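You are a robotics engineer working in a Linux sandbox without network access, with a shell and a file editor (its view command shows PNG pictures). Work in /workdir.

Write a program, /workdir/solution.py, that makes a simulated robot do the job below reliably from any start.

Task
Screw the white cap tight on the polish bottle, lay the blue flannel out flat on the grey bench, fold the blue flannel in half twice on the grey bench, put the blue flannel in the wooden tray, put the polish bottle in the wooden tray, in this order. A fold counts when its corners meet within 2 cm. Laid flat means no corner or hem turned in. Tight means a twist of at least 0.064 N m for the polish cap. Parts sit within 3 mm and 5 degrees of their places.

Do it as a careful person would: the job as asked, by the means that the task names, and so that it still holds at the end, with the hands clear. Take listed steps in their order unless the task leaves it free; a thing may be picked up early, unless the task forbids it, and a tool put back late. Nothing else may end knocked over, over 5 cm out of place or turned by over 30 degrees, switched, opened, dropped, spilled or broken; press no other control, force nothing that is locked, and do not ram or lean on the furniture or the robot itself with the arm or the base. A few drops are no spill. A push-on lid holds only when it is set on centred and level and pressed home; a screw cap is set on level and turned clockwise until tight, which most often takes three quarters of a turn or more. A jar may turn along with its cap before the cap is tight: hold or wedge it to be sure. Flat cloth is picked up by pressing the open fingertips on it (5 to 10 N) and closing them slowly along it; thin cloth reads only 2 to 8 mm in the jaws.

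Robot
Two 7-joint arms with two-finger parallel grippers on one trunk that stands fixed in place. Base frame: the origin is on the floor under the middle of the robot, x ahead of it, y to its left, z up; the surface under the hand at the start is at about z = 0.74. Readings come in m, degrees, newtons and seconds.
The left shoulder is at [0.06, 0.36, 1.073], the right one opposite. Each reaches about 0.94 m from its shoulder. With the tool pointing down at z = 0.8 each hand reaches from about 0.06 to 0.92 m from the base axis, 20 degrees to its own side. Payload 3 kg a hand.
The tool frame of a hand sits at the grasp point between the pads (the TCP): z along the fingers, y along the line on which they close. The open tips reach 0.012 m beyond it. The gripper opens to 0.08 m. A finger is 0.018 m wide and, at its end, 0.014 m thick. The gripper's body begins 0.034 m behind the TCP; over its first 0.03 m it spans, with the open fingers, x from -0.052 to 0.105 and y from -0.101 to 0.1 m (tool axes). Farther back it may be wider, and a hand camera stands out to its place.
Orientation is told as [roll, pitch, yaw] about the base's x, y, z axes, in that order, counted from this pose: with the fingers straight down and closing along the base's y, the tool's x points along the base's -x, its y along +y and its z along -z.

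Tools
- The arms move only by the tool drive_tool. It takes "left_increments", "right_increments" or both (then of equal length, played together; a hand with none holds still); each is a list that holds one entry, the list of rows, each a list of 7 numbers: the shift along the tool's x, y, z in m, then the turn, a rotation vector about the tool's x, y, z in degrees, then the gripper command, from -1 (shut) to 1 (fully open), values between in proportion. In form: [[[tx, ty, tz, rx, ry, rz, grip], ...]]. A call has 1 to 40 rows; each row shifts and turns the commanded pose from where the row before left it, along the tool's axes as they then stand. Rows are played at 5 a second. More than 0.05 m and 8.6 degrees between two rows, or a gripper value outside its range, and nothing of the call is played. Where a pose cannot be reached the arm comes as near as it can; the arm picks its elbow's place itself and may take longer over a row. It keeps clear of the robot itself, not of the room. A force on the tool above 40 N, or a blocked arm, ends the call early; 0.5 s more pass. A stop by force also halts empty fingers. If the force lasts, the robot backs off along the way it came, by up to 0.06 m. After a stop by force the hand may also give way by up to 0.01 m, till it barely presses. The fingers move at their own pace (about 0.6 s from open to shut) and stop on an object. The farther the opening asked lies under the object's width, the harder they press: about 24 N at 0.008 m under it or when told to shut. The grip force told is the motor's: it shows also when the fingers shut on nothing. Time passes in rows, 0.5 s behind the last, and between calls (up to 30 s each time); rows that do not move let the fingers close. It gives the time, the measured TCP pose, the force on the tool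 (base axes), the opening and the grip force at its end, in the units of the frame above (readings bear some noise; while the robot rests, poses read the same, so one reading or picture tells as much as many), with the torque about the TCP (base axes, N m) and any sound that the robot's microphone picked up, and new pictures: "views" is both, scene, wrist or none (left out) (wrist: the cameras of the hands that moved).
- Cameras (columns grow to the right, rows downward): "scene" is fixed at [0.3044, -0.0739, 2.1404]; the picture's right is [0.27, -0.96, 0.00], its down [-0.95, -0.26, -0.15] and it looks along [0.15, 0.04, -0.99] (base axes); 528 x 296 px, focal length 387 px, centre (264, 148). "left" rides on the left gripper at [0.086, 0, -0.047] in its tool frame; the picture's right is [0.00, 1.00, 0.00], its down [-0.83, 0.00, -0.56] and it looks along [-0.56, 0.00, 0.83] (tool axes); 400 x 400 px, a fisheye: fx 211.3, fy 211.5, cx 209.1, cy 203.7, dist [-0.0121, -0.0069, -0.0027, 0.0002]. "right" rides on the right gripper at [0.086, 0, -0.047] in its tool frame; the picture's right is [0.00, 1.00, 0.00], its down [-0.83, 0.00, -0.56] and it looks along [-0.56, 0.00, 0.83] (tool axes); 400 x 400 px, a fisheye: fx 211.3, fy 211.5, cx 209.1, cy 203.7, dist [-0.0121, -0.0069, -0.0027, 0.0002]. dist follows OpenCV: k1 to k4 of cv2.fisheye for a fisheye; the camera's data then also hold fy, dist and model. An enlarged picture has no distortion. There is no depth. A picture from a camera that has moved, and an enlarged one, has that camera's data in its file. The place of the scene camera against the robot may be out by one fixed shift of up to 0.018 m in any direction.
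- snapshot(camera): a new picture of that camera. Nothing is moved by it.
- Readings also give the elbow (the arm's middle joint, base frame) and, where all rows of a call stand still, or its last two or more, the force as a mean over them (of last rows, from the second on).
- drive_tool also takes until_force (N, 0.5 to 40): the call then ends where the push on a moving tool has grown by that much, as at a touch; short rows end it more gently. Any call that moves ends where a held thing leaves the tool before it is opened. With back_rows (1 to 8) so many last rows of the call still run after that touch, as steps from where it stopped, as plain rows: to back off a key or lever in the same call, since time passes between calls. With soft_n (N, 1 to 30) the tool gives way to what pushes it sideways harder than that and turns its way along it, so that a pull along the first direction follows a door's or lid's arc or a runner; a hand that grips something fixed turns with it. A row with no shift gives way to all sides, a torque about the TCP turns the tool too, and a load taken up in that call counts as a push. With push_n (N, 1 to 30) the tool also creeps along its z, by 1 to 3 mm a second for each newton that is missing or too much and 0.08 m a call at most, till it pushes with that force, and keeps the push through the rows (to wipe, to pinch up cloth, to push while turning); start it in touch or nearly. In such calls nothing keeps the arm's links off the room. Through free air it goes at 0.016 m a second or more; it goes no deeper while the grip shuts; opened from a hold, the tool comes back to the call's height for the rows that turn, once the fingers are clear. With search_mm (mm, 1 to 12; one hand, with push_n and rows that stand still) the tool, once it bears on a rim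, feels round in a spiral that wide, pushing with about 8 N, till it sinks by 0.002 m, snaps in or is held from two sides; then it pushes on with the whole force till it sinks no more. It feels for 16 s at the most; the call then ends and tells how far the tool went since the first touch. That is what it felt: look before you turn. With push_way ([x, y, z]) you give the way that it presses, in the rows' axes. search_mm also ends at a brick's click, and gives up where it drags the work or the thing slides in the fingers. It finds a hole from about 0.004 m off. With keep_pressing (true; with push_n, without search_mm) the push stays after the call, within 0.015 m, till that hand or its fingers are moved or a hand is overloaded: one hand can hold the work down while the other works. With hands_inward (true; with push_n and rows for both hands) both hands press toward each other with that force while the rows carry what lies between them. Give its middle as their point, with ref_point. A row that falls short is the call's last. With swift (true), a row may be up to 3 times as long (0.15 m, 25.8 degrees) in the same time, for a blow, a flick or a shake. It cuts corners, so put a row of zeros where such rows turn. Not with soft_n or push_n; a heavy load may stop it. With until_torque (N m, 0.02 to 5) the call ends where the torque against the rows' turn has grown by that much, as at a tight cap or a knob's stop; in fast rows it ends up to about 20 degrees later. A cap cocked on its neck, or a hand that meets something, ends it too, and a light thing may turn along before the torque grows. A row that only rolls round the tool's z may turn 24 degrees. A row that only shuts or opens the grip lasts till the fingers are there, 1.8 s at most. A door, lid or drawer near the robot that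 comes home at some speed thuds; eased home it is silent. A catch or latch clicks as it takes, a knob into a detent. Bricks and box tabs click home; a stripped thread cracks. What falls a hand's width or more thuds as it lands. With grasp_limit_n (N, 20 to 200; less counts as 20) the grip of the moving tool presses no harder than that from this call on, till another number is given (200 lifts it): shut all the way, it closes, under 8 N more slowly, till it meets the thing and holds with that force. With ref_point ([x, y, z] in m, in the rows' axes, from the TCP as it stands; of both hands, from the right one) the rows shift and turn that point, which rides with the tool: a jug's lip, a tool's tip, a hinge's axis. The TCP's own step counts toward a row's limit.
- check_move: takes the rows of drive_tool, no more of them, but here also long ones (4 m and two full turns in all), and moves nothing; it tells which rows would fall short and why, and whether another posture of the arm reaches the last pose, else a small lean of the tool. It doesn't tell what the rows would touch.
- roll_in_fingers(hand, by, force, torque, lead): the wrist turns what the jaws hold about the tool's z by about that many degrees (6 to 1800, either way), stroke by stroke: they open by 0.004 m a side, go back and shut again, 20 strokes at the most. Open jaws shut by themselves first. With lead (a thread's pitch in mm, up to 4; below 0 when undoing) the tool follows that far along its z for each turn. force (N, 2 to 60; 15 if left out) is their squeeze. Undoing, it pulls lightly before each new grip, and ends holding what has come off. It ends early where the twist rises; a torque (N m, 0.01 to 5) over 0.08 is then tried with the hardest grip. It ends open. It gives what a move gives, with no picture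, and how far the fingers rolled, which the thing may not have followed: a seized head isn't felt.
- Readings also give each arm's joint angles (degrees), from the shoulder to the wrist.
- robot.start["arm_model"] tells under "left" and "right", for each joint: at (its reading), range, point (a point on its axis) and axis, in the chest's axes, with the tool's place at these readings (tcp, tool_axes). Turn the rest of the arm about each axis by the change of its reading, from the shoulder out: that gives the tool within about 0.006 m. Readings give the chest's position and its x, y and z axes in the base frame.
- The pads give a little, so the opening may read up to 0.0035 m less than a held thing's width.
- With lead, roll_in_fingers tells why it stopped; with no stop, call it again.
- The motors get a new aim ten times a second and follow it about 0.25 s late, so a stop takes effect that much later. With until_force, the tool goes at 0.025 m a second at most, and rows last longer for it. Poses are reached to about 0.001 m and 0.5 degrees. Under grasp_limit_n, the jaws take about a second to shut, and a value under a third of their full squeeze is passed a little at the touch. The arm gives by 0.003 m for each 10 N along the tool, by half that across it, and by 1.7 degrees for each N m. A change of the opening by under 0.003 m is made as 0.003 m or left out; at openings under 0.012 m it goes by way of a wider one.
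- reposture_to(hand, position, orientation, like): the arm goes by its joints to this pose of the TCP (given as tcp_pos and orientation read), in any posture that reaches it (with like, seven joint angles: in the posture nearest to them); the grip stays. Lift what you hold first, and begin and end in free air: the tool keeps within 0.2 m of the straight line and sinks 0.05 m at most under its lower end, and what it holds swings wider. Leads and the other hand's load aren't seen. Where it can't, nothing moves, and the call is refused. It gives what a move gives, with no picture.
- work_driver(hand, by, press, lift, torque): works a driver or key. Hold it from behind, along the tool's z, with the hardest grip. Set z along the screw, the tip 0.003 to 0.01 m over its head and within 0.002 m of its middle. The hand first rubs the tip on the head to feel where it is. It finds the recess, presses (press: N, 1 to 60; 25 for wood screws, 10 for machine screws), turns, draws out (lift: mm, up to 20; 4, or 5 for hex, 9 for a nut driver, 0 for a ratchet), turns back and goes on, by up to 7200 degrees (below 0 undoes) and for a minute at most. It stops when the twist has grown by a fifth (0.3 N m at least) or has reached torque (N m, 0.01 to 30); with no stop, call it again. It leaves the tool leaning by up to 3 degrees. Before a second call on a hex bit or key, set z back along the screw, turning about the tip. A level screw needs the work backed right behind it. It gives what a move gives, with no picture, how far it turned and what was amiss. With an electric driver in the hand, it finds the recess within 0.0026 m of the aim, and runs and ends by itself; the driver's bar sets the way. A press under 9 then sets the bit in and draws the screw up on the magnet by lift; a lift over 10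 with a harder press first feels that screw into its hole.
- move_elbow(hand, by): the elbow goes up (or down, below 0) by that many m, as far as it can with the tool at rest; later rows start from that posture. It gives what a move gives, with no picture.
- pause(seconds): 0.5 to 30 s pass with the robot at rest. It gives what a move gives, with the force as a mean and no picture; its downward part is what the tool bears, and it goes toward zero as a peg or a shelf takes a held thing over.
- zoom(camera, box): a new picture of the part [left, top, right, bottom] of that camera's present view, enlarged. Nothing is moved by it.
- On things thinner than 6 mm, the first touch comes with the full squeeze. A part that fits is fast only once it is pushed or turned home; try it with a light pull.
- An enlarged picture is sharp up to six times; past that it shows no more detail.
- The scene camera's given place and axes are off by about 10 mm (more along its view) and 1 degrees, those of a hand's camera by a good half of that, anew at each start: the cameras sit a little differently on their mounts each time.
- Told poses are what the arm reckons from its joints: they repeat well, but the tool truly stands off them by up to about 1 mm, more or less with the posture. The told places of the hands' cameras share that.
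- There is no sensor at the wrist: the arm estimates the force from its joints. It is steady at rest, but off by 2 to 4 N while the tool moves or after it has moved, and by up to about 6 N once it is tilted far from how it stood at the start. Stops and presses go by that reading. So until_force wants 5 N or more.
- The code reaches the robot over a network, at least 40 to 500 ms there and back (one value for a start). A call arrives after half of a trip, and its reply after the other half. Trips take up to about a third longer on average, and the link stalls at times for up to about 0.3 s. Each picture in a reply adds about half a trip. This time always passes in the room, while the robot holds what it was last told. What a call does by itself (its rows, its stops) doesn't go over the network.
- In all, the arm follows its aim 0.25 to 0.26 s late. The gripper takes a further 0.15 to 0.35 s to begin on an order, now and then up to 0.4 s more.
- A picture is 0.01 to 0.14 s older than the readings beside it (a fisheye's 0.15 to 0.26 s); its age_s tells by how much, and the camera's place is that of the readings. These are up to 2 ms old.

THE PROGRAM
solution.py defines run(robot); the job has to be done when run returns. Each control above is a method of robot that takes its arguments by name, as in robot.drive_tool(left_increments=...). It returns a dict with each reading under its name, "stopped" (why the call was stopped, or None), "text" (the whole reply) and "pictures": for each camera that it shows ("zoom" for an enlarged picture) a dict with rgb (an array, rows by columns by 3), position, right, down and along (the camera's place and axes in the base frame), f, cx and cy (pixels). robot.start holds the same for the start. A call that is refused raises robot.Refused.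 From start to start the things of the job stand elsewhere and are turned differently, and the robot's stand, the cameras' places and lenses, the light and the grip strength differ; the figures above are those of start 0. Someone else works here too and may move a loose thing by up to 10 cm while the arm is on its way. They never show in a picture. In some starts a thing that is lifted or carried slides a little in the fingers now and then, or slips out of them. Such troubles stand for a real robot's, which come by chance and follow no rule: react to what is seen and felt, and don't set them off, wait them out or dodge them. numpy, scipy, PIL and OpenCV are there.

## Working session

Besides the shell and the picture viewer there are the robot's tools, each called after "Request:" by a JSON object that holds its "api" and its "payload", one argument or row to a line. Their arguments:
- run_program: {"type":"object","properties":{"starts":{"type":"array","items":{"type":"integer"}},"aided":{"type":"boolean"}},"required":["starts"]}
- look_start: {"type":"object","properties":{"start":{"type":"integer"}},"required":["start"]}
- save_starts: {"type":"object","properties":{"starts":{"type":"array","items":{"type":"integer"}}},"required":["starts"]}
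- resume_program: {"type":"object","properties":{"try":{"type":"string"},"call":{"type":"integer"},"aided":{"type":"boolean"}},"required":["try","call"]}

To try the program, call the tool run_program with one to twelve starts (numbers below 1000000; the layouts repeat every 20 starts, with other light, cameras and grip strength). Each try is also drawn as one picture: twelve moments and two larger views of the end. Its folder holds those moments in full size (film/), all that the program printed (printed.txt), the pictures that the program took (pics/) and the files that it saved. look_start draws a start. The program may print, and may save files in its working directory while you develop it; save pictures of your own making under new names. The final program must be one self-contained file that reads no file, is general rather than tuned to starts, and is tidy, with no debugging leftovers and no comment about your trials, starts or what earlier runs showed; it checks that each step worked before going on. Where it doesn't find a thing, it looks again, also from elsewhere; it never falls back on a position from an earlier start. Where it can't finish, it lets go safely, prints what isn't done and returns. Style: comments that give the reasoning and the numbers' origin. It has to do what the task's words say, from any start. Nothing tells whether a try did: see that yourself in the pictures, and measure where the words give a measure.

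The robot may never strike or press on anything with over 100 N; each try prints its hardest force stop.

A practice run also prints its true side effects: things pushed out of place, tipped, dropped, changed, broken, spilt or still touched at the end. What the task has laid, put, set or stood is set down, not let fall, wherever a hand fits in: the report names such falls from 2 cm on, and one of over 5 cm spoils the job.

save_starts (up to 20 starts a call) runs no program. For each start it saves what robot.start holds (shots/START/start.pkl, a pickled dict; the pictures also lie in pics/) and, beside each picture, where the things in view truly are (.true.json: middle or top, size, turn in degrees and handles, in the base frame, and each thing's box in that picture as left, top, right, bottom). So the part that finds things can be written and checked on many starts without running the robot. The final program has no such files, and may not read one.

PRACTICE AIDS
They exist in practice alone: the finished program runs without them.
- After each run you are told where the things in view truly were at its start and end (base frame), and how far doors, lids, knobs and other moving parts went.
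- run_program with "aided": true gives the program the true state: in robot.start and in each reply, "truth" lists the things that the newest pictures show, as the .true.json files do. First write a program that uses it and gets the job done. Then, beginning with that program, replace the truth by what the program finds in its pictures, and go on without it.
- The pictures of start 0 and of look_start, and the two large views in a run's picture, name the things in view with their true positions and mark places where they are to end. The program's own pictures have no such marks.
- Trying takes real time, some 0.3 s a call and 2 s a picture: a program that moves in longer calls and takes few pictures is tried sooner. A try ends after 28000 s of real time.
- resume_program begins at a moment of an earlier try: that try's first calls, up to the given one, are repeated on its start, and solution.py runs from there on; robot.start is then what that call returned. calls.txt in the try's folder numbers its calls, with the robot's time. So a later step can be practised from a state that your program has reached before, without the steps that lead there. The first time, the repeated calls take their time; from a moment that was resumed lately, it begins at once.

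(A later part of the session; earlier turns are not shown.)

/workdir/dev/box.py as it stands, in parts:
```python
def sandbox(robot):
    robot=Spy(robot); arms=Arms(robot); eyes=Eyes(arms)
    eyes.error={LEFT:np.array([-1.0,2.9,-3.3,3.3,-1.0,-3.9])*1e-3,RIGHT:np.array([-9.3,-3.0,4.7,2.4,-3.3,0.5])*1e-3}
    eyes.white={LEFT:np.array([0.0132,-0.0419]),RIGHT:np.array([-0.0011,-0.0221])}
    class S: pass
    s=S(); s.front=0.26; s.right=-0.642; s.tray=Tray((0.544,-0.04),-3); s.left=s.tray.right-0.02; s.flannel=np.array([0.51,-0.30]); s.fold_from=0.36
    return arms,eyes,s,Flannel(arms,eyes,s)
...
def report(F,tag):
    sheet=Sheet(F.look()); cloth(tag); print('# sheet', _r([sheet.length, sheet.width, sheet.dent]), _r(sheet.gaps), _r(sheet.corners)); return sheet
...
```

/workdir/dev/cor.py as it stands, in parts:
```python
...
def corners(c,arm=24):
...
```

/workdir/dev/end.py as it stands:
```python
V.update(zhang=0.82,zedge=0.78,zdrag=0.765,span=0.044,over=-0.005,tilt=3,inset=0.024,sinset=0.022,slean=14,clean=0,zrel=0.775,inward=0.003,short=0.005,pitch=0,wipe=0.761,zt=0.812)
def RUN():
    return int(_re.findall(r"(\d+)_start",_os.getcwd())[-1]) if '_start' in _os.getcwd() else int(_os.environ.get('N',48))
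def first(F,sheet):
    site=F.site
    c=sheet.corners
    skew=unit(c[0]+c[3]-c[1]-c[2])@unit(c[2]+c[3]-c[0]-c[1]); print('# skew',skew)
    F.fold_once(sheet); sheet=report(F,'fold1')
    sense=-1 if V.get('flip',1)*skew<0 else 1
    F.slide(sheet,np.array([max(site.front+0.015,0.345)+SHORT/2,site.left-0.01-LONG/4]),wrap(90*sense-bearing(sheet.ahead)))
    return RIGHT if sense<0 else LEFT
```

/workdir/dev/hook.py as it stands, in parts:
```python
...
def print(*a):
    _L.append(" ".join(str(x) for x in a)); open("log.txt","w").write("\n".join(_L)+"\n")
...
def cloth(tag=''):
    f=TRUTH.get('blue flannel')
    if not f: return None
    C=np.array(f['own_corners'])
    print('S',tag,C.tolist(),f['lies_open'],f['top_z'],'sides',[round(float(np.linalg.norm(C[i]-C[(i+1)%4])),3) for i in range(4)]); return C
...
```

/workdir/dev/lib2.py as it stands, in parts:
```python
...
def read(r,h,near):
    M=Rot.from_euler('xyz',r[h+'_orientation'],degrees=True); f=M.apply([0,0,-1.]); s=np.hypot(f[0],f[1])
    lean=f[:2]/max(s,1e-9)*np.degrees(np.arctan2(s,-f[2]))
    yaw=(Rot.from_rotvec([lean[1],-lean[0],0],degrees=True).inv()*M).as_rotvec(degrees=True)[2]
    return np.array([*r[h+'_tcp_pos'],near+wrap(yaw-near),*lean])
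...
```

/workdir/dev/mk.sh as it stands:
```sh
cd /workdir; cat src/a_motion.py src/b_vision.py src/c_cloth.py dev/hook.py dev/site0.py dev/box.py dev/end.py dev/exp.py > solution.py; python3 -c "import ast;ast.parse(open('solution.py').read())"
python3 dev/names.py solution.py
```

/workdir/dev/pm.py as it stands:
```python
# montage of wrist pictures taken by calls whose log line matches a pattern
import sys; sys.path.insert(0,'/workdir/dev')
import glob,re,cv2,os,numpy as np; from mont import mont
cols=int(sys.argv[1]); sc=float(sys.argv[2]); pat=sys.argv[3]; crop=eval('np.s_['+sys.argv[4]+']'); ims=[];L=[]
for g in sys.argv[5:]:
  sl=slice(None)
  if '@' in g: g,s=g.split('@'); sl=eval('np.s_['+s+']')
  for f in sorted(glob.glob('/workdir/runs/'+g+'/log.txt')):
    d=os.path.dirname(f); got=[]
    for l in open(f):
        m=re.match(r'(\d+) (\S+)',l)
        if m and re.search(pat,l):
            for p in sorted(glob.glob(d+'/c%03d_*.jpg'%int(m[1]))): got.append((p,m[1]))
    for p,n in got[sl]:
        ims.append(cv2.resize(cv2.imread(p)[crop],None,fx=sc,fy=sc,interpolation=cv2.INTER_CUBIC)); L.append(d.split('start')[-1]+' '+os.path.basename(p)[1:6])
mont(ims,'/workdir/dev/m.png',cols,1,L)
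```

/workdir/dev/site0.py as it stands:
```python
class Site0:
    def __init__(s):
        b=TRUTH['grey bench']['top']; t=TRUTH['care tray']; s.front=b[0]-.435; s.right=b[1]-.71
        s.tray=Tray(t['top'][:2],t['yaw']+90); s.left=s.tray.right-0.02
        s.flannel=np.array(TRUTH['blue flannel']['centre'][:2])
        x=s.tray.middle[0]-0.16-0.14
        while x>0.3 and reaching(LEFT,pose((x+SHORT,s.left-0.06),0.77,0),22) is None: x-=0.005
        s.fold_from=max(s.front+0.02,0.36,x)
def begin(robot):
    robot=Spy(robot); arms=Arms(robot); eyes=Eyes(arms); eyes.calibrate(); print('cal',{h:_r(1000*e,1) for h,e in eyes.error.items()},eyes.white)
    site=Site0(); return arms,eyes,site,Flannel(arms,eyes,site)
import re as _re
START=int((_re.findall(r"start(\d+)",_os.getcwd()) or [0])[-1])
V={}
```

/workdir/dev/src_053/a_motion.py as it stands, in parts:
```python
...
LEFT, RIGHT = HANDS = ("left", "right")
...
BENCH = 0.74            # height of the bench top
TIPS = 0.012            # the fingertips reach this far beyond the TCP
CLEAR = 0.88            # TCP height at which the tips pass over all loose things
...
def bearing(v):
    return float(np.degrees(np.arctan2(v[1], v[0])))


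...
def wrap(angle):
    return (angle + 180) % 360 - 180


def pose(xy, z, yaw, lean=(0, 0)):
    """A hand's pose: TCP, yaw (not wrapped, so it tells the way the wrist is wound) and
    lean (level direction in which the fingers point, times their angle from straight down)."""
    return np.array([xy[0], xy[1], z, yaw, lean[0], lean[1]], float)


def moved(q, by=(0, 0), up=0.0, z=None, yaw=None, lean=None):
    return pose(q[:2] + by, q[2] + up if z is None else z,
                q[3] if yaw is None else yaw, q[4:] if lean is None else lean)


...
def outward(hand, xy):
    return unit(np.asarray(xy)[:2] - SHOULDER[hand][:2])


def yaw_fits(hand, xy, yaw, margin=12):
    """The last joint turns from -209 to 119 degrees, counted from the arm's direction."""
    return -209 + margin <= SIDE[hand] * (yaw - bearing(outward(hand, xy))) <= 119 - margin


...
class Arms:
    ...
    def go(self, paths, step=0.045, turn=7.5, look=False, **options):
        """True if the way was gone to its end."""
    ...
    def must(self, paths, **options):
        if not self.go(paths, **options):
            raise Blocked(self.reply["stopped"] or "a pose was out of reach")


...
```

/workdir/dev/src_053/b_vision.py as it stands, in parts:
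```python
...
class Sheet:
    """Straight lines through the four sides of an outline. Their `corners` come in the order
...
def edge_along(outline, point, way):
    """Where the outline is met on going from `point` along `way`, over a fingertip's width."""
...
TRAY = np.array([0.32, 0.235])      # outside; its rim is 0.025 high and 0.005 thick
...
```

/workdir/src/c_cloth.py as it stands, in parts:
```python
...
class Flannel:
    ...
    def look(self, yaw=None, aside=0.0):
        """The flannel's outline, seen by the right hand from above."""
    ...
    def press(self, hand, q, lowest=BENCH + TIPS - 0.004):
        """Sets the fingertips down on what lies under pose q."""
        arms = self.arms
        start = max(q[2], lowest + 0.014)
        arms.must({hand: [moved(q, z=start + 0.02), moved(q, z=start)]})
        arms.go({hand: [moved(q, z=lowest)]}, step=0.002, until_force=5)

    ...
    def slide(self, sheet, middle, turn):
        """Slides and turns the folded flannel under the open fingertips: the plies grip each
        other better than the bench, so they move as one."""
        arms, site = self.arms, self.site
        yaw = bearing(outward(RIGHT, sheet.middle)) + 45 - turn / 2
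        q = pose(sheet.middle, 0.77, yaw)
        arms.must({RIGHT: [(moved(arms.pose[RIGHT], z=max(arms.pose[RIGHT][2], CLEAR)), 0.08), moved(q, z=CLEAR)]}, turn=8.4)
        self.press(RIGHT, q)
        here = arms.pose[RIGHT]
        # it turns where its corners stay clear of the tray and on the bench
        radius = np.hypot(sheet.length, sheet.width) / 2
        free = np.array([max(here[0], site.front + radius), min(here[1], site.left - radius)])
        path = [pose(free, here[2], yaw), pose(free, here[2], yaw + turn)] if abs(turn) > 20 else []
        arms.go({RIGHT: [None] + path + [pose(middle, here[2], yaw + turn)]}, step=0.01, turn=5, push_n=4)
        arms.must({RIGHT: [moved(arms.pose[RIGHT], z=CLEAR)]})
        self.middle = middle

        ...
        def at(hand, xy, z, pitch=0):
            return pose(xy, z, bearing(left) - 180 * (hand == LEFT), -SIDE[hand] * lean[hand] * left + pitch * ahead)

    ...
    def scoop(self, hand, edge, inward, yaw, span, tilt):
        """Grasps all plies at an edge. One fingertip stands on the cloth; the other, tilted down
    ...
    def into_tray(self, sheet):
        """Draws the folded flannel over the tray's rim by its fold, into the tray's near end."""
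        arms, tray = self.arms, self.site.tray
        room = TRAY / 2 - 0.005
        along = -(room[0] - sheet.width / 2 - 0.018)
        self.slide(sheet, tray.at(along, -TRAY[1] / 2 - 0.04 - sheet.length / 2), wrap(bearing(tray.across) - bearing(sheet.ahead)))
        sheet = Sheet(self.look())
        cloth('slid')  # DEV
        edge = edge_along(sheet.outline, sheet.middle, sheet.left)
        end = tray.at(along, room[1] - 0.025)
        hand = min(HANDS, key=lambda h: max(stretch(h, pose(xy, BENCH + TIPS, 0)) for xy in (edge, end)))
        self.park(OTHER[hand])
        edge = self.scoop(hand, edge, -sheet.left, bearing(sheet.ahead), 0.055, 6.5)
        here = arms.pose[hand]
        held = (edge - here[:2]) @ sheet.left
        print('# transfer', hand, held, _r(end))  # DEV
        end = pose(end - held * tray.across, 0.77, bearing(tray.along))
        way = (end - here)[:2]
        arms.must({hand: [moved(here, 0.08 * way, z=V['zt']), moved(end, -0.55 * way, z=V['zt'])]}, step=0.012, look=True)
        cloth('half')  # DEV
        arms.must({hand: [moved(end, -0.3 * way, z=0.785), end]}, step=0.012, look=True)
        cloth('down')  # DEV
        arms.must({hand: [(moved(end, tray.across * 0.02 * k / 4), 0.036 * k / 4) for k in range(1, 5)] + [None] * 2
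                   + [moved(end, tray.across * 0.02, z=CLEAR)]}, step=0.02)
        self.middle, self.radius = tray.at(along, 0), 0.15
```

```bash
cd /workdir; python3 dev/st.py '054*' '.' '.' | cut -c1-170; cut -c1-230 runs/054_start290/log.txt | grep -v '^S '; python3 dev/pm.py 7 0.55 'fold_again|carry|survey' ':,:' '054*'
```

```text
== 054_start290
  # skew -0.015900767108057823
 swept   0.9 top17 z5,1,5,1 sides 315 349 311 349 w2.9 w2.3
 carry   0.07 top225 z27,29,31,30 0-3 (-4,11) 1-2 (-8,7) w2.9 w2.3
 carry   0.49 top28 z7,4,1,1 0-3 (-1,8) 1-2 (-1,5) w2.9 w2.3
 fold1   0.51 top7 z7,4,1,1 0-3 (-1,8) 1-2 (-1,5) w30.2
  # sheet [0.196, 0.316, 0.001] [0.003, 0.005, 0.0, 0.001] [[0.286, -0.193], [0.282, -0.512], [0.478, -0.512], [0.481, -0.199]]
 turned  0.5 top15 z6,4,1,1 0-3 (8,2) 1-2 (5,3) w80.0
  # sheet [0.31, 0.196, 0.004] [0.007, 0.0, 0.0, 0.009] [[0.334, -0.212], [0.358, -0.404], [0.657, -0.384], [0.654, -0.185]]
  # spine right
 swept   0.47 top23 z7,12,2,1 0-3 (6,3) 1-2 (0,1) w6.4 w6.1
  # swept [0.358, -0.41] [0.336, -0.219] {'left': 0.0064, 'right': 0.0061}
 carry   0.3 top123 z7,112,102,1 (4,5) (-144,-30) (-143,-32) at (616,-181) MAX 184 w4.3 w6.1
  # target [0.647, -0.374] [0.622, -0.18]
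 carry   0.26 top95 z7,84,74,1 (4,5) (-72,-15) (-71,-16) at (616,-181) MAX 110 w4.3 w6.1
  # target [0.649, -0.372] [0.62, -0.178]
 carry   0.25 top44 z9,33,23,1 (3,5) (-41,-10) (-41,-11) at (616,-181) MAX 52 w4.3 w6.1
 opened  0.26 top21 z4,20,21,1 (4,4) (4,1) (-2,-1) at (616,-180) MAX 20 w79.5 w79.5
 wiped   0.26 top20 z3,12,15,1 (5,3) (12,-2) (5,-1) at (687,-194) MAX 16 w79.5 w79.5
 fold2   0.26 top21 z3,12,15,1 (5,3) (12,-2) (4,0) at (687,-194) MAX 16 w79.5
  # sheet [0.16, 0.2, 0.001] [0.004, 0.002, 0.004, 0.001] [[0.543, -0.152], [0.505, -0.353], [0.661, -0.386], [0.699, -0.194]]
1 survey:629 t125+1.4(2) r[0.452, -0.322, 1.115][0, 0, -45] w34.2 F[1, 1, -1]  
# skew -0.015900767108057823
3 fold_once:984 t130+5.5(4) l[0.499, -0.218, 0.801][0, 0, -93] w51.6 F[2, 0, 0] r[0.482, -0.496, 0.8][0, 0, 87] w52.2 F[0, 0, -1]  
4 gather:961 t131+1.2(2) l[0.497, -0.218, 0.766][0, 0, -93] w51.6 F[1, 1, 1] r[0.482, -0.497, 0.766][0, 0, 87] w52.2 F[0, 1, 0]  
5 gather:963 t134+2.5(4) l[0.498, -0.217, 0.754][0, 0, -93] w51.6 F[0, 2, 2] stopped in row 9 (left hand): the force on the tool changed by as much as was asked; the commanded pose now li 
6 gather:963 t136+2.2(5) r[0.483, -0.497, 0.754][0, 0, 87] w52.2 F[-2, 0, 0] stopped in row 8 (right hand): the force on the tool changed by as much as was asked; the commanded pose now l 
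7 gather:967 t145+8.7(23) l[0.499, -0.218, 0.754][0, 0, -93] w2.9 F[0, 1, 7] r[0.483, -0.497, 0.754][0, 0, 87] w2.3 F[-1, 0, 3]  
8 carry:953 t148+2.7(10) l[0.498, -0.219, 0.962][0, 0, -93] w2.9 F[2, 1, -1] r[0.483, -0.496, 0.963][0, 0, 87] w2.3 F[1, -1, -2]  
9 carry:953 t156+8.5(33) l[0.467, -0.214, 0.764][0, 0, -90] w2.9 F[2, 0, 1] r[0.466, -0.495, 0.765][0, 0, 90] w2.3 F[-1, 0, -1]  
10 fold_once:994 t159+2.7(7) l[0.466, -0.215, 0.88][0, 0, -90] w29.9 F[2, 1, 0] r[0.466, -0.496, 0.88][0, 0, 90] w30.2 F[-1, 0, -3]  
11 park:657 t162+3.6(3) l[0.378, 0.329, 1.001][0, 0, -90] w29.9 F[2, 2, 0]  
12 survey:629 t165+2.5(3) r[0.367, -0.349, 1.114][0, 0, 90] w30.2 F[0, 1, -1]  
# sheet [0.196, 0.316, 0.001] [0.003, 0.005, 0.0, 0.001] [[0.286, -0.193], [0.282, -0.512], [0.478, -0.512], [0.481, -0.199]]
14 slide:1003 t168+3.3(2) r[0.381, -0.353, 0.88][0, 0, 91] w80.0 F[0, 0, 0]  
15 press:696 t170+1.4(1) r[0.381, -0.354, 0.77][0, 0, 90] w80.0 F[0, 0, 0]  
16 press:697 t172+2.7(5) r[0.382, -0.354, 0.755][0, 0, 90] w80.0 F[1, 0, 4] stopped in row 10 (right hand): the force on the tool changed by as much as was asked; the commanded pose now  
17 slide:1010 t180+7.9(27) r[0.502, -0.294, 0.754][0, 0, 2] w80.0 F[-1, -2, 4]  
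18 slide:1011 t181+1.3(3) r[0.501, -0.293, 0.878][0, 0, 2] w80.0 F[0, 1, -2]  
19 survey:629 t184+2.3(3) r[0.516, -0.295, 1.115][0, 0, 2] w80.0 F[1, 1, -2]  
# sheet [0.31, 0.196, 0.004] [0.007, 0.0, 0.0, 0.009] [[0.334, -0.212], [0.358, -0.404], [0.657, -0.384], [0.654, -0.185]]
# spine right
21 fold_again:1040 t188+4.8(4) r[0.374, -0.38, 0.84][-2, -14, 95] w44.1 F[0, 0, -1]  
22 fold_again:1040 t193+4.4(4) l[0.352, -0.236, 0.84][3, 0, -86] w43.8 F[1, 2, 0]  
23 gather:961 t194+1.4(1) l[0.356, -0.242, 0.766][3, 0, -86] w43.8 F[2, 2, 2] r[0.373, -0.387, 0.765][-3, -14, 95] w44.1 F[1, 0, -1]  
24 gather:963 t197+2.3(5) l[0.356, -0.241, 0.754][3, 0, -86] w43.8 F[1, 2, 1] stopped in row 8 (left hand): the force on the tool changed by as much as was asked; the commanded pose now li 
25 gather:963 t199+2.0(6) r[0.373, -0.388, 0.756][-3, -14, 95] w44.1 F[0, 0, 0] stopped in row 7 (right hand): the force on the tool changed by as much as was asked; the commanded pose now l 
26 gather:967 t202+3.7(15) l[0.357, -0.242, 0.755][3, 0, -85] w13.6 F[-2, 2, 1] r[0.373, -0.387, 0.755][-3, -14, 95] w13.6 F[0, 0, 3] stopped in row 8 (right hand): the force on the tool passed its limit at 40 N (the readings are 
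27 gather:967 t209+6.5(25) l[0.358, -0.243, 0.755][3, 0, -85] w6.4 F[-1, 2, 6] r[0.373, -0.387, 0.755][-3, -14, 95] w6.1 F[-2, 0, 7]  
# swept [0.358, -0.41] [0.336, -0.219] {'left': 0.0064, 'right': 0.0061}
28 carry:953 t212+3.3(17) l[0.475, -0.233, 0.854][0, 0, -86] w4.3 F[2, 0, 1] r[0.491, -0.378, 0.857][0, -14, 94] w6.1 F[0, -1, -2]  
# target [0.647, -0.374] [0.622, -0.18]
29 carry:953 t215+2.5(14) l[0.548, -0.217, 0.826][0, 0, -82] w4.3 F[2, 2, -1] r[0.566, -0.361, 0.827][0, -14, 97] w6.1 F[0, 1, -2]  
# target [0.649, -0.372] [0.62, -0.178]
30 carry:953 t217+2.1(10) l[0.579, -0.212, 0.776][0, 0, -81] w4.3 F[3, 1, -1] r[0.602, -0.355, 0.775][0, -14, 99] w6.1 F[0, 0, -1]  
31 fold_again:1070 t219+2.7(9) l[0.58, -0.212, 0.776][0, 0, -82] w79.5 F[2, 1, 0] r[0.602, -0.355, 0.775][0, -14, 99] w79.5 F[0, 0, -1]  
32 fold_again:1073 t224+4.5(15) l[0.672, -0.198, 0.764][7, -9, -82] w79.5 F[1, 2, 4] r[0.694, -0.34, 0.761][0, -14, 98] w79.5 F[-1, -1, -2]  
33 fold_again:1076 t226+1.7(4) l[0.67, -0.198, 0.877][8, -9, -82] w79.5 F[2, 0, 2] r[0.694, -0.341, 0.88][0, -14, 98] w79.5 F[1, 0, -2]  
34 park:657 t230+3.9(3) l[0.378, 0.328, 1.0][0, 0, -81] w79.5 F[2, 0, 1]  
35 survey:629 t232+2.6(3) r[0.552, -0.261, 1.114][0, 0, 98] w79.5 F[0, 1, 0]  
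# sheet [0.16, 0.2, 0.001] [0.004, 0.002, 0.004, 0.001] [[0.543, -0.152], [0.505, -0.353], [0.661, -0.386], [0.699, -0.194]]
```

View /workdir/dev/m.png

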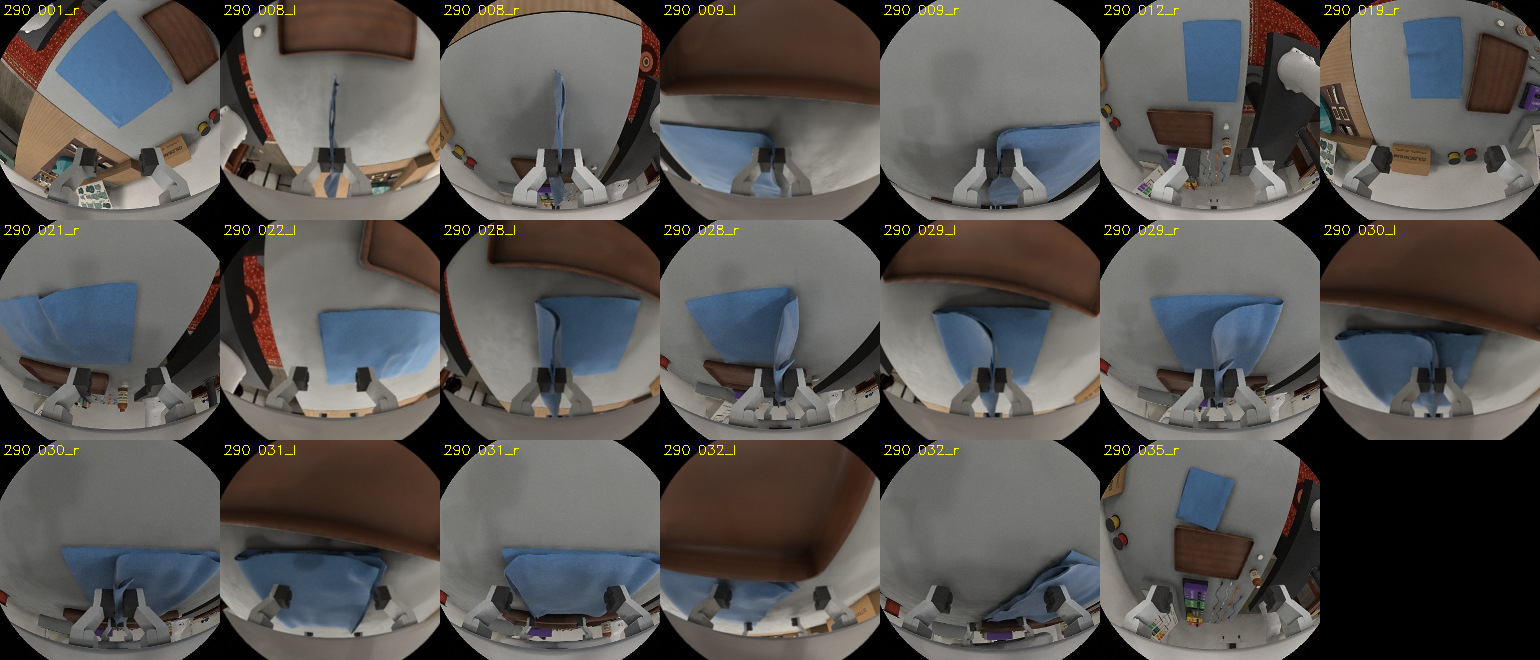

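```bash
cd /workdir; python3 - <<'E'
s=open('src/c_cloth.py').read()
s=s.replace("""        yaw = bearing(outward(RIGHT, sheet.middle)) + 45 - turn / 2
""","""        # the fingertips stand apart along the longer side, with the wrist in the middle of its range
        easiest = bearing(outward(RIGHT, sheet.middle)) + 45 - turn / 2
        yaw = easiest + wrap(2 * (bearing(sheet.ahead) + 90 * (sheet.length > sheet.width) - easiest)) / 2
        if not (yaw_fits(RIGHT, sheet.middle, yaw) and yaw_fits(RIGHT, middle, yaw + turn)):
            yaw = easiest
""")
s=s.replace("wrap(bearing(tray.across) - bearing(sheet.ahead)))\n        sheet = Sheet(self.look())","wrap(bearing(tray.across) - bearing(-sheet.ahead)))\n        sheet = Sheet(self.look())")
open('src/c_cloth.py','w').write(s)
E
cat >> dev/end.py <<'E'
def pat(F,corner,inward,push,yaw):
    arms=F.arms
    q=pose(corner+inward,0.78,yaw)
    arms.must({RIGHT:[(moved(arms.pose[RIGHT],z=max(arms.pose[RIGHT][2],CLEAR)),0.0),moved(q,z=CLEAR)]},turn=8.4)
    F.press(RIGHT,q); arms.go({RIGHT:[None]*8},push_n=push,look=True); cloth('pressed')
    arms.must({RIGHT:[moved(arms.pose[RIGHT],z=0.84)]},look=True); cloth('patted')
def by_corner(F,sheet,span,tilt,aside):
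    arms,tray=F.arms,F.site.tray
    room=TRAY/2-0.005; along=-(room[0]-sheet.length/2-0.018)
    F.slide(sheet,tray.at(along,-TRAY[1]/2-0.04-sheet.width/2),wrap(bearing(tray.along)-bearing(sheet.ahead)))
    sheet=Sheet(F.look()); cloth('slid')
    edge=edge_along(sheet.outline,sheet.middle+(sheet.length/2-aside)*sheet.ahead,sheet.left)
    end=tray.at(along+sheet.length/2-aside,room[1]-0.012); hand=RIGHT
    edge=F.scoop(hand,edge,-sheet.left,bearing(sheet.ahead),span,tilt)
    here=arms.pose[hand]; held=(edge-here[:2])@sheet.left
    end=pose(end-(span-0.005)*tray.across,0.77,bearing(tray.along)); way=(end-here)[:2]
    arms.must({hand:[moved(here,0.08*way,z=V['zt']),moved(end,-0.55*way,z=V['zt'])]},step=0.012,look=True); cloth('half')
    arms.must({hand:[moved(end,-0.3*way,z=0.785),end]},step=0.012,look=True); cloth('down')
    arms.must({hand:[(None,0.05)]*4+[moved(end,z=CLEAR)]},step=0.02)
    F.middle,F.radius=tray.at(along,0),0.15
E
cat > dev/exp.py <<'E'
def run(robot):
    arms,eyes,site,F=sandbox(robot); n=RUN()
    try:
        F.middle,F.radius=np.array([0.603,-0.27]),0.15
        sheet=report(F,'fold2')
        if n==55:
            pat(F,sheet.corners[3],-0.010*sheet.ahead-0.010*sheet.left,12,90); sheet=report(F,'fold2')
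            F.into_tray(sheet)
        else: by_corner(F,sheet,0.046,5,0.03)
        report(F,'tray')
    except Failed as e: print('FAILED',e)
E
sh dev/mk.sh; for n in 55 56; do BOX=1 N=$n python3 dev/mock.py 290 FAILED '#'; done
```

```text
290 t=58
# sheet [0.31, 0.192, 0.001] [0.001, 0.001, 0.001, 0.001] [[0.365, -0.208], [0.365, -0.4], [0.675, -0.401], [0.675, -0.208]]
# sheet [0.309, 0.193, 0.001] [0.002, 0.001, 0.001, 0.002] [[0.36, -0.193], [0.36, -0.386], [0.669, -0.386], [0.669, -0.193]]
# transfer right 0.04864156143478509 [0.508, 0.049]
# sheet [0.154, 0.193, 0.001] [0.001, 0.0, 0.001, 0.001] [[0.441, 0.058], [0.431, -0.134], [0.585, -0.143], [0.595, 0.049]]
290 t=42
# sheet [0.31, 0.192, 0.001] [0.001, 0.001, 0.001, 0.001] [[0.365, -0.208], [0.365, -0.4], [0.675, -0.401], [0.675, -0.208]]
# sheet [0.307, 0.189, 0.002] [0.001, 0.001, 0.001, 0.001] [[0.412, -0.196], [0.401, -0.385], [0.707, -0.401], [0.717, -0.213]]
```

Request:
{"api": "resume_program", "payload": {
  "try": "054_start290",
  "call": 97,
  "aided": true
}}

```text
start 290: the program ran to its end; ended at 296 s after 26 calls; force stops 1, the hardest at 40 N; side effects: none; picture: runs/055_start290/film.png
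truly, at the start (base frame, m): polish bottle middle [0.317, 0.033, 0.792], turned -2.0 degrees; polish cap middle [0.322, -0.068, 0.748], turned -65.0 degrees; blue flannel middle [0.526, -0.468, 0.763], its own corners [[0.434, -0.427, 0.75], [0.52, -0.465, 0.741], [0.678, -0.508, 0.741], [0.493, -0.341, 0.741]], 29% lying open; grey bench top [0.695, 0.068, 0.74], turned -90.0 degrees; care tray top [0.544, -0.04, 0.745], turned -93.0 degrees; white power plug middle [0.413, 0.131, 0.745], turned -168.0 degrees; black power plug middle [0.463, 0.138, 0.745], turned -170.0 degrees; orange patch plug middle [0.363, 0.172, 0.746], turned -160.0 degrees; wooden tray middle [0.544, -0.04, 0.752], turned -93.0 degrees; white power lead middle [0.413, 0.24, 0.742]; blue patch plug middle [0.313, 0.255, 0.746], turned -162.0 degrees; orange patch lead middle [0.363, 0.275, 0.743]; black power lead middle [0.463, 0.29, 0.742]
truly, at the end (base frame, m): polish bottle middle [0.317, 0.033, 0.792], turned -2.0 degrees; polish cap middle [0.322, -0.068, 0.748], turned -65.0 degrees; blue flannel middle [0.508, -0.047, 0.75], its own corners [[0.598, -0.13, 0.752], [0.594, -0.127, 0.761], [0.595, -0.115, 0.758], [0.594, -0.132, 0.746]], 26% lying open; grey bench top [0.695, 0.068, 0.74], turned -90.0 degrees; care tray top [0.544, -0.04, 0.745], turned -93.0 degrees; orange patch plug middle [0.363, 0.378, 0.746], turned -160.0 degrees; white power plug middle [0.413, 0.349, 0.745], turned -167.0 degrees; orange patch lead middle [0.363, 0.275, 0.743]; blue patch plug middle [0.313, 0.255, 0.746], turned -162.0 degrees; black power lead middle [0.463, 0.29, 0.742]; black power plug middle [0.413, 0.428, 0.745], turned -170.0 degrees; white power lead middle [0.413, 0.24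, 0.742]; blue patch lead middle [0.313, 0.435, 0.743]; black power plug middle [0.463, 0.442, 0.745], turned -170.0 degrees; orange patch plug middle [0.363, 0.172, 0.746], turned -160.0 degrees; orange patch plug middle [0.363, 0.492, 0.746], turned -160.0 degrees
```

```bash
cd /workdir; python3 dev/st.py '055*' '.' '.' | cut -c1-170; python3 dev/pm.py 6 0.6 'pat|scoop|into_tray|survey' ':,:' '055*'
```

```text
== 055_start290
 fold2   0.26 top21 z3,12,15,1 (5,3) (12,-2) (4,0) at (687,-194) MAX 16 w79.5
  # sheet [0.161, 0.2, 0.001] [0.004, 0.002, 0.004, 0.001] [[0.542, -0.152], [0.504, -0.352], [0.66, -0.386], [0.698, -0.194]]
 pressed 0.26 top21 z1,2,3,0 (5,3) (14,-2) (5,-1) at (687,-194) MAX 14 w0.0
 patted  0.26 top21 z3,11,12,1 (5,3) (12,-1) (6,0) at (687,-194) MAX 15 w0.0
 fold2   0.26 top21 z3,11,12,1 (5,3) (12,-1) (6,0) at (687,-194) MAX 15 w0.0
  # sheet [0.161, 0.2, 0.001] [0.004, 0.002, 0.004, 0.0] [[0.543, -0.152], [0.504, -0.352], [0.66, -0.386], [0.699, -0.193]]
 slid    0.26 top21 z3,11,11,1 (4,-5) (1,-12) (1,-6) at (586,-346) MAX 15 w79.5
 scoop   0.22 top50 z3,13,11,1 (4,-4) (-1,-8) (-4,1) at (587,-359) MAX 14 w3.8
  # transfer right 0.04897083153235103 [0.512, 0.049]
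 half    0.19 top89 z4,12,10,1 (4,-4) (-1,-5) (-3,5) at (588,-239) MAX 12 w3.8
 down    0.23 top48 z13,21,18,6 (3,1) (-1,4) (0,15) at (594,-135) MAX 19 w4.3
 tray    0.26 top33 z12,21,18,6 (4,2) (0,5) (1,17) at (594,-132) MAX 20 w35.4
  # sheet [0.198, 0.158, 0.003] [0.001, 0.001, 0.005, 0.001] [[0.416, 0.039], [0.4, -0.118], [0.598, -0.135], [0.612, 0.024]]
```

View /workdir/dev/m.png

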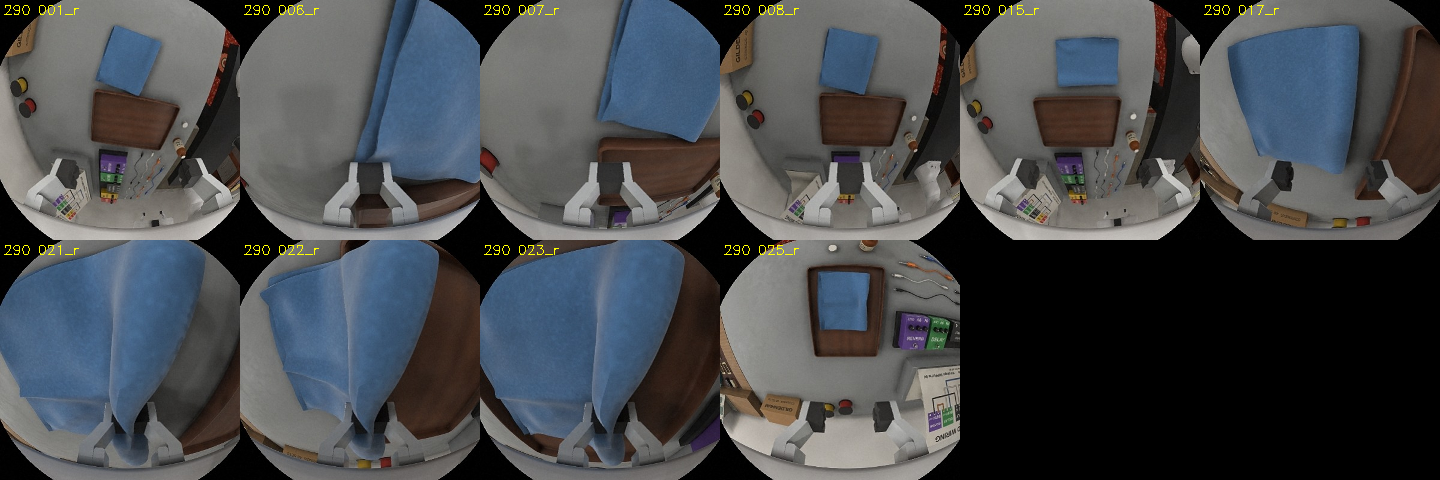

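Request:
{"api": "resume_program", "payload": {
  "try": "054_start290",
  "call": 97,
  "aided": true
}}

```text
start 290: the program ran to its end; ended at 276 s after 19 calls; force stops 0; side effects: none; picture: runs/056_start290/film.png
truly, at the start (base frame, m): polish bottle middle [0.317, 0.033, 0.792], turned -2.0 degrees; polish cap middle [0.322, -0.068, 0.748], turned -65.0 degrees; blue flannel middle [0.526, -0.468, 0.763], its own corners [[0.434, -0.427, 0.75], [0.52, -0.465, 0.741], [0.678, -0.508, 0.741], [0.493, -0.341, 0.741]], 29% lying open; grey bench top [0.695, 0.068, 0.74], turned -90.0 degrees; care tray top [0.544, -0.04, 0.745], turned -93.0 degrees; white power plug middle [0.413, 0.131, 0.745], turned -168.0 degrees; black power plug middle [0.463, 0.138, 0.745], turned -170.0 degrees; orange patch plug middle [0.363, 0.172, 0.746], turned -160.0 degrees; wooden tray middle [0.544, -0.04, 0.752], turned -93.0 degrees; white power lead middle [0.413, 0.24, 0.742]; blue patch plug middle [0.313, 0.255, 0.746], turned -162.0 degrees; orange patch lead middle [0.363, 0.275, 0.743]; black power lead middle [0.463, 0.29, 0.742]
truly, at the end (base frame, m): polish bottle middle [0.317, 0.033, 0.792], turned -2.0 degrees; polish cap middle [0.322, -0.068, 0.748], turned -65.0 degrees; blue flannel middle [0.504, -0.057, 0.752], its own corners [[0.554, 0.041, 0.753], [0.567, 0.041, 0.756], [0.562, 0.037, 0.767], [0.552, 0.025, 0.746]], 25% lying open; grey bench top [0.695, 0.068, 0.74], turned -90.0 degrees; care tray top [0.544, -0.04, 0.745], turned -93.0 degrees; orange patch plug middle [0.363, 0.378, 0.746], turned -160.0 degrees; white power plug middle [0.413, 0.349, 0.745], turned -167.0 degrees; orange patch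 lead middle [0.363, 0.275, 0.743]; blue patch plug middle [0.313, 0.255, 0.746], turned -162.0 degrees; black power lead middle [0.463, 0.29, 0.742]; black power plug middle [0.413, 0.428, 0.745], turned -170.0 degrees; white power lead middle [0.413, 0.24, 0.742]; blue patch lead middle [0.313, 0.435, 0.743]; black power plug middle [0.463, 0.442, 0.745], turned -170.0 degrees; orange patch plug middle [0.363, 0.172, 0.746], turned -160.0 degrees; orange patch plug middle [0.363, 0.492, 0.746], turned -160.0 degrees
```

```bash
cd /workdir; python3 dev/st.py '056*' '.' '.' | cut -c1-170; python3 dev/pm.py 6 0.6 'pat|scoop|by_corner|survey' ':,:' '056*@1:'
```

```text
== 056_start290
 fold2   0.26 top21 z3,12,15,1 (5,3) (12,-2) (4,0) at (687,-194) MAX 16 w79.5
  # sheet [0.161, 0.2, 0.001] [0.004, 0.001, 0.004, 0.001] [[0.542, -0.153], [0.504, -0.353], [0.66, -0.386], [0.699, -0.194]]
 slid    0.26 top21 z3,12,15,1 (5,4) (12,1) (4,1) at (546,-203) MAX 16 w79.5
 scoop   0.24 top52 z34,39,52,17 (3,-13) (10,-14) (4,-15) at (536,-225) MAX 38 w4.6
 half    0.22 top91 z73,77,91,54 (-1,-9) (6,-10) (0,-11) at (545,-112) MAX 38 w4.6
 down    0.24 top50 z32,36,50,15 (0,-8) (7,-10) (1,-11) at (551,29) MAX 36 w4.6
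 tray    0.25 top45 z13,16,27,6 (2,16) (15,16) (10,12) at (552,25) MAX 26 w49.9
  # sheet [0.16, 0.198, 0.003] [0.008, 0.01, 0.004, 0.003] [[0.415, 0.035], [0.436, -0.165], [0.603, -0.146], [0.567, 0.047]]
```

View /workdir/dev/m.png

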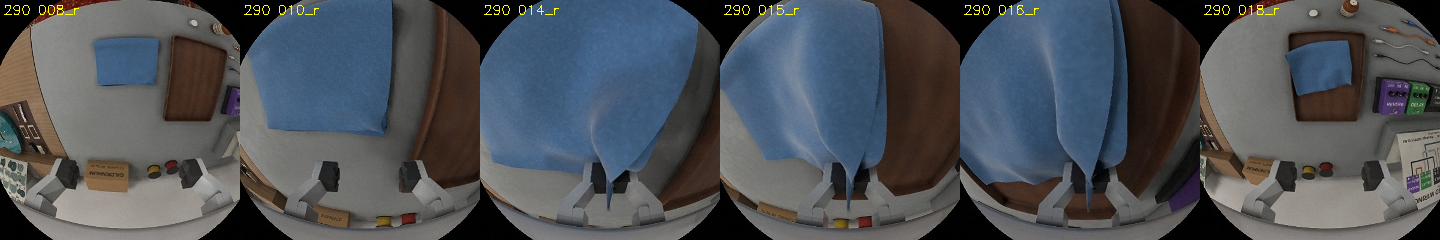

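```bash
cd /workdir; grep -n "survey\|slide" runs/055_start290/log.txt | cut -c1-90; tail -n 14 runs/055_start290/calls.txt | head -6
cat >> dev/end.py <<'E'
def by_spine(F,sheet,span,tilt,follow,zt,tip,out=0.005):
    arms,tray=F.arms,F.site.tray; hand=RIGHT
    room=TRAY/2-0.005; along=-(room[0]-sheet.width/2-0.018) if sheet.width>sheet.length else -(room[0]-sheet.length/2-0.018)
    edge=edge_along(sheet.outline,sheet.middle,sheet.left); inward=-sheet.left
    q=pose(edge+inward*(span/2-out-TIPS*np.sin(np.radians(tilt))),BENCH+TIPS+(span/2+0.014)*np.sin(np.radians(tilt)),bearing(sheet.ahead),inward*tilt)
    arms.must({hand:[(moved(q,z=0.93),span),moved(q,up=0.04),moved(q,up=0.018)]},turn=8.4)
    arms.go({hand:[moved(q,up=-0.008)]},step=0.002,until_force=5,look=True); cloth('touch')
    here,count=arms.pose[hand],int(span/0.004)
    arms.go({hand:[None]*2+[(moved(here,follow*inward*span/2*max(0,k-2)/count),span*max(0,1-k/count)) for k in range(count+3)]+[None]*2},push_n=7,look=True)
    arms.must({hand:[moved(arms.pose[hand],up=0.02,lean=(0,0))]},look=True); cloth('scoop')
    here=arms.pose[hand]
    end=pose(tray.at(along,room[1]-0.025-(span-out)),0.77,bearing(tray.along)); way=(end-here)[:2]
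    arms.must({hand:[moved(here,0.08*way,z=zt),moved(end,-0.55*way,z=zt)]},step=0.012,look=True); cloth('half')
    arms.must({hand:[moved(end,-0.3*way,z=0.785),end]},step=0.012,look=True); cloth('down')
    arms.must({hand:[(moved(end,tip*tray.across*0.02*k/4),0.036*k/4) for k in range(1,5)]+[None]*2+[moved(end,tip*tray.across*0.02,z=CLEAR)]},step=0.02)
    F.middle,F.radius=tray.at(along,0),0.15
E
cat > dev/exp.py <<'E'
def run(robot):
    arms,eyes,site,F=sandbox(robot); n=RUN()
    try:
        F.middle,F.radius=np.array([0.49,-0.27]),0.15
        sheet=report(F,'fold2')
        v={57:(0.036,5,0,0.812,1),58:(0.046,5,0,0.812,1),59:(0.07,3,0,0.812,1)}[n]; print('# variant',v)
        by_spine(F,sheet,*v)
        report(F,'tray')
    except Failed as e: print('FAILED',e)
E
sh dev/mk.sh; for n in 57; do BOX=1 N=$n python3 dev/mock.py 290 FAILED '#'; done
```

```text
1:1 survey:629 t234+1.6(3) r[0.6, -0.245, 1.115][0, 0, 98] w79.5 F[0, 0, -2]  
11:8 survey:629 t248+2.6(5) r[0.602, -0.245, 1.115][0, 0, 90] w0.0 F[0, 0, -2]  
14:10 slide:1007 t253+4.2(4) r[0.6, -0.271, 0.88][0, 0, 167] w79.5 F[0, 1, -1]  
17:13 slide:1014 t264+7.5(45) r[0.495, -0.276, 0.756][0, 0, 87] w79.5 F[2, -2, 5]  
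18:14 slide:1015 t266+1.3(4) r[0.495, -0.275, 0.878][0, 0, 87] w79.5 F[1, 1, -2]  
19:15 survey:629 t268+2.4(4) r[0.497, -0.25, 1.115][0, 0, 87] w79.5 F[0, 0, -1]  
33:25 survey:629 t296+2.3(4) r[0.533, -0.039, 1.115][0, 0, -3] w35.4 F[0, 1, -2]  
110 264.4 s drive_tool
111 265.7 s drive_tool
112 268.1 s drive_tool
113 268.4 s zoom
114 272.9 s drive_tool
115 274.1 s drive_tool
290 t=28
# sheet [0.311, 0.193, 0.001] [0.001, 0.001, 0.001, 0.002] [[0.365, -0.207], [0.365, -0.4], [0.675, -0.4], [0.677, -0.207]]
# variant (0.036, 5, 0, 0.812, 1)
# sheet [0.31, 0.193, 0.001] [0.001, 0.001, 0.001, 0.0] [[0.366, -0.208], [0.365, -0.401], [0.675, -0.401], [0.675, -0.208]]
```

Request:
{"api": "resume_program", "payload": {
  "try": "055_start290",
  "call": 113,
  "aided": true
}}

```text
start 290: the program ran to its end; ended at 296 s after 11 calls; force stops 0; side effects: none; picture: runs/057_start290/film.png
truly, at the start (base frame, m): polish bottle middle [0.317, 0.033, 0.792], turned -2.0 degrees; polish cap middle [0.322, -0.068, 0.748], turned -65.0 degrees; blue flannel middle [0.526, -0.468, 0.763], its own corners [[0.434, -0.427, 0.75], [0.52, -0.465, 0.741], [0.678, -0.508, 0.741], [0.493, -0.341, 0.741]], 29% lying open; grey bench top [0.695, 0.068, 0.74], turned -90.0 degrees; care tray top [0.544, -0.04, 0.745], turned -93.0 degrees; white power plug middle [0.413, 0.131, 0.745], turned -168.0 degrees; black power plug middle [0.463, 0.138, 0.745], turned -170.0 degrees; orange patch plug middle [0.363, 0.172, 0.746], turned -160.0 degrees; wooden tray middle [0.544, -0.04, 0.752], turned -93.0 degrees; white power lead middle [0.413, 0.24, 0.742]; blue patch plug middle [0.313, 0.255, 0.746], turned -162.0 degrees; orange patch lead middle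 [0.363, 0.275, 0.743]; black power lead middle [0.463, 0.29, 0.742]
truly, at the end (base frame, m): polish bottle middle [0.317, 0.033, 0.792], turned -2.0 degrees; polish cap middle [0.322, -0.068, 0.748], turned -65.0 degrees; blue flannel middle [0.504, -0.036, 0.749], its own corners [[0.587, -0.124, 0.748], [0.582, -0.129, 0.758], [0.584, -0.116, 0.757], [0.583, -0.122, 0.746]], 26% lying open; grey bench top [0.695, 0.068, 0.74], turned -90.0 degrees; care tray top [0.544, -0.04, 0.745], turned -93.0 degrees; orange patch plug middle [0.363, 0.378, 0.746], turned -160.0 degrees; white power plug middle [0.413, 0.349, 0.745], turned -167.0 degrees; orange patch lead middle [0.363, 0.275, 0.743]; blue patch plug middle [0.313, 0.255, 0.746], turned -162.0 degrees; black power lead middle [0.463, 0.29, 0.742]; black power plug middle [0.413, 0.428, 0.745], turned -170.0 degrees; white power lead middle [0.413, 0.24, 0.742]; blue patch lead middle [0.313, 0.435, 0.743]; black power plug middle [0.463, 0.442, 0.745], turned -170.0 degrees; orange patch plug middle [0.363, 0.172, 0.746], turned -160.0 degrees; orange patch plug middle [0.363, 0.492, 0.746], turned -160.0 degrees
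```

Request:
{"api": "resume_program", "payload": {
  "try": "055_start290",
  "call": 113,
  "aided": true
}}

```text
start 290: the program ran to its end; ended at 296 s after 11 calls; force stops 0; side effects: none; picture: runs/058_start290/film.png
truly, at the start (base frame, m): polish bottle middle [0.317, 0.033, 0.792], turned -2.0 degrees; polish cap middle [0.322, -0.068, 0.748], turned -65.0 degrees; blue flannel middle [0.526, -0.468, 0.763], its own corners [[0.434, -0.427, 0.75], [0.52, -0.465, 0.741], [0.678, -0.508, 0.741], [0.493, -0.341, 0.741]], 29% lying open; grey bench top [0.695, 0.068, 0.74], turned -90.0 degrees; care tray top [0.544, -0.04, 0.745], turned -93.0 degrees; white power plug middle [0.413, 0.131, 0.745], turned -168.0 degrees; black power plug middle [0.463, 0.138, 0.745], turned -170.0 degrees; orange patch plug middle [0.363, 0.172, 0.746], turned -160.0 degrees; wooden tray middle [0.544, -0.04, 0.752], turned -93.0 degrees; white power lead middle [0.413, 0.24, 0.742]; blue patch plug middle [0.313, 0.255, 0.746], turned -162.0 degrees; orange patch lead middle [0.363, 0.275, 0.743]; black power lead middle [0.463, 0.29, 0.742]
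truly, at the end (base frame, m): polish bottle middle [0.317, 0.033, 0.792], turned -2.0 degrees; polish cap middle [0.322, -0.068, 0.748], turned -65.0 degrees; blue flannel middle [0.513, -0.044, 0.749], its own corners [[0.603, -0.127, 0.749], [0.6, -0.127, 0.759], [0.616, -0.095, 0.755], [0.598, -0.125, 0.746]], 27% lying open; grey bench top [0.695, 0.068, 0.74], turned -90.0 degrees; care tray top [0.544, -0.04, 0.745], turned -93.0 degrees; orange patch plug middle [0.363, 0.378, 0.746], turned -160.0 degrees; white power plug middle [0.413, 0.349, 0.745], turned -167.0 degrees; orange patch lead middle [0.363, 0.275, 0.743]; blue patch plug middle [0.313, 0.255, 0.746], turned -162.0 degrees; black power lead middle [0.463, 0.29, 0.742]; black power plug middle [0.413, 0.428, 0.745], turned -170.0 degrees; white power lead middle [0.413, 0.24, 0.742]; blue patch lead middle [0.313, 0.435, 0.743]; black power plug middle [0.463, 0.442, 0.745], turned -170.0 degrees; orange patch plug middle [0.363, 0.172, 0.746], turned -160.0 degrees; orange patch plug middle [0.363, 0.492, 0.746], turned -160.0 degrees
```

Request:
{"api": "resume_program", "payload": {
  "try": "055_start290",
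  "call": 113,
  "aided": true
}}

```text
start 290: the program ran to its end; ended at 302 s after 11 calls; force stops 0; side effects: none; picture: runs/059_start290/film.png
truly, at the start (base frame, m): polish bottle middle [0.317, 0.033, 0.792], turned -2.0 degrees; polish cap middle [0.322, -0.068, 0.748], turned -65.0 degrees; blue flannel middle [0.526, -0.468, 0.763], its own corners [[0.434, -0.427, 0.75], [0.52, -0.465, 0.741], [0.678, -0.508, 0.741], [0.493, -0.341, 0.741]], 29% lying open; grey bench top [0.695, 0.068, 0.74], turned -90.0 degrees; care tray top [0.544, -0.04, 0.745], turned -93.0 degrees; white power plug middle [0.413, 0.131, 0.745], turned -168.0 degrees; black power plug middle [0.463, 0.138, 0.745], turned -170.0 degrees; orange patch plug middle [0.363, 0.172, 0.746], turned -160.0 degrees; wooden tray middle [0.544, -0.04, 0.752], turned -93.0 degrees; white power lead middle [0.413, 0.24, 0.742]; blue patch plug middle [0.313, 0.255, 0.746], turned -162.0 degrees; orange patch lead middle [0.363, 0.275, 0.743]; black power lead middle [0.463, 0.29, 0.742]
truly, at the end (base frame, m): polish bottle middle [0.317, 0.033, 0.792], turned -2.0 degrees; polish cap middle [0.322, -0.068, 0.748], turned -65.0 degrees; blue flannel middle [0.508, -0.045, 0.75], its own corners [[0.596, -0.129, 0.749], [0.593, -0.129, 0.759], [0.595, -0.117, 0.758], [0.591, -0.128, 0.746]], 25% lying open; grey bench top [0.695, 0.068, 0.74], turned -90.0 degrees; care tray top [0.544, -0.04, 0.745], turned -93.0 degrees; orange patch plug middle [0.363, 0.378, 0.746], turned -160.0 degrees; white power plug middle [0.413, 0.349, 0.745], turned -167.0 degrees; orange patch lead middle [0.363, 0.275, 0.743]; blue patch plug middle [0.313, 0.255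, 0.746], turned -162.0 degrees; black power lead middle [0.463, 0.29, 0.742]; black power plug middle [0.413, 0.428, 0.745], turned -170.0 degrees; white power lead middle [0.413, 0.24, 0.742]; blue patch lead middle [0.313, 0.435, 0.743]; black power plug middle [0.463, 0.442, 0.745], turned -170.0 degrees; orange patch plug middle [0.363, 0.172, 0.746], turned -160.0 degrees; orange patch plug middle [0.363, 0.492, 0.746], turned -160.0 degrees
```

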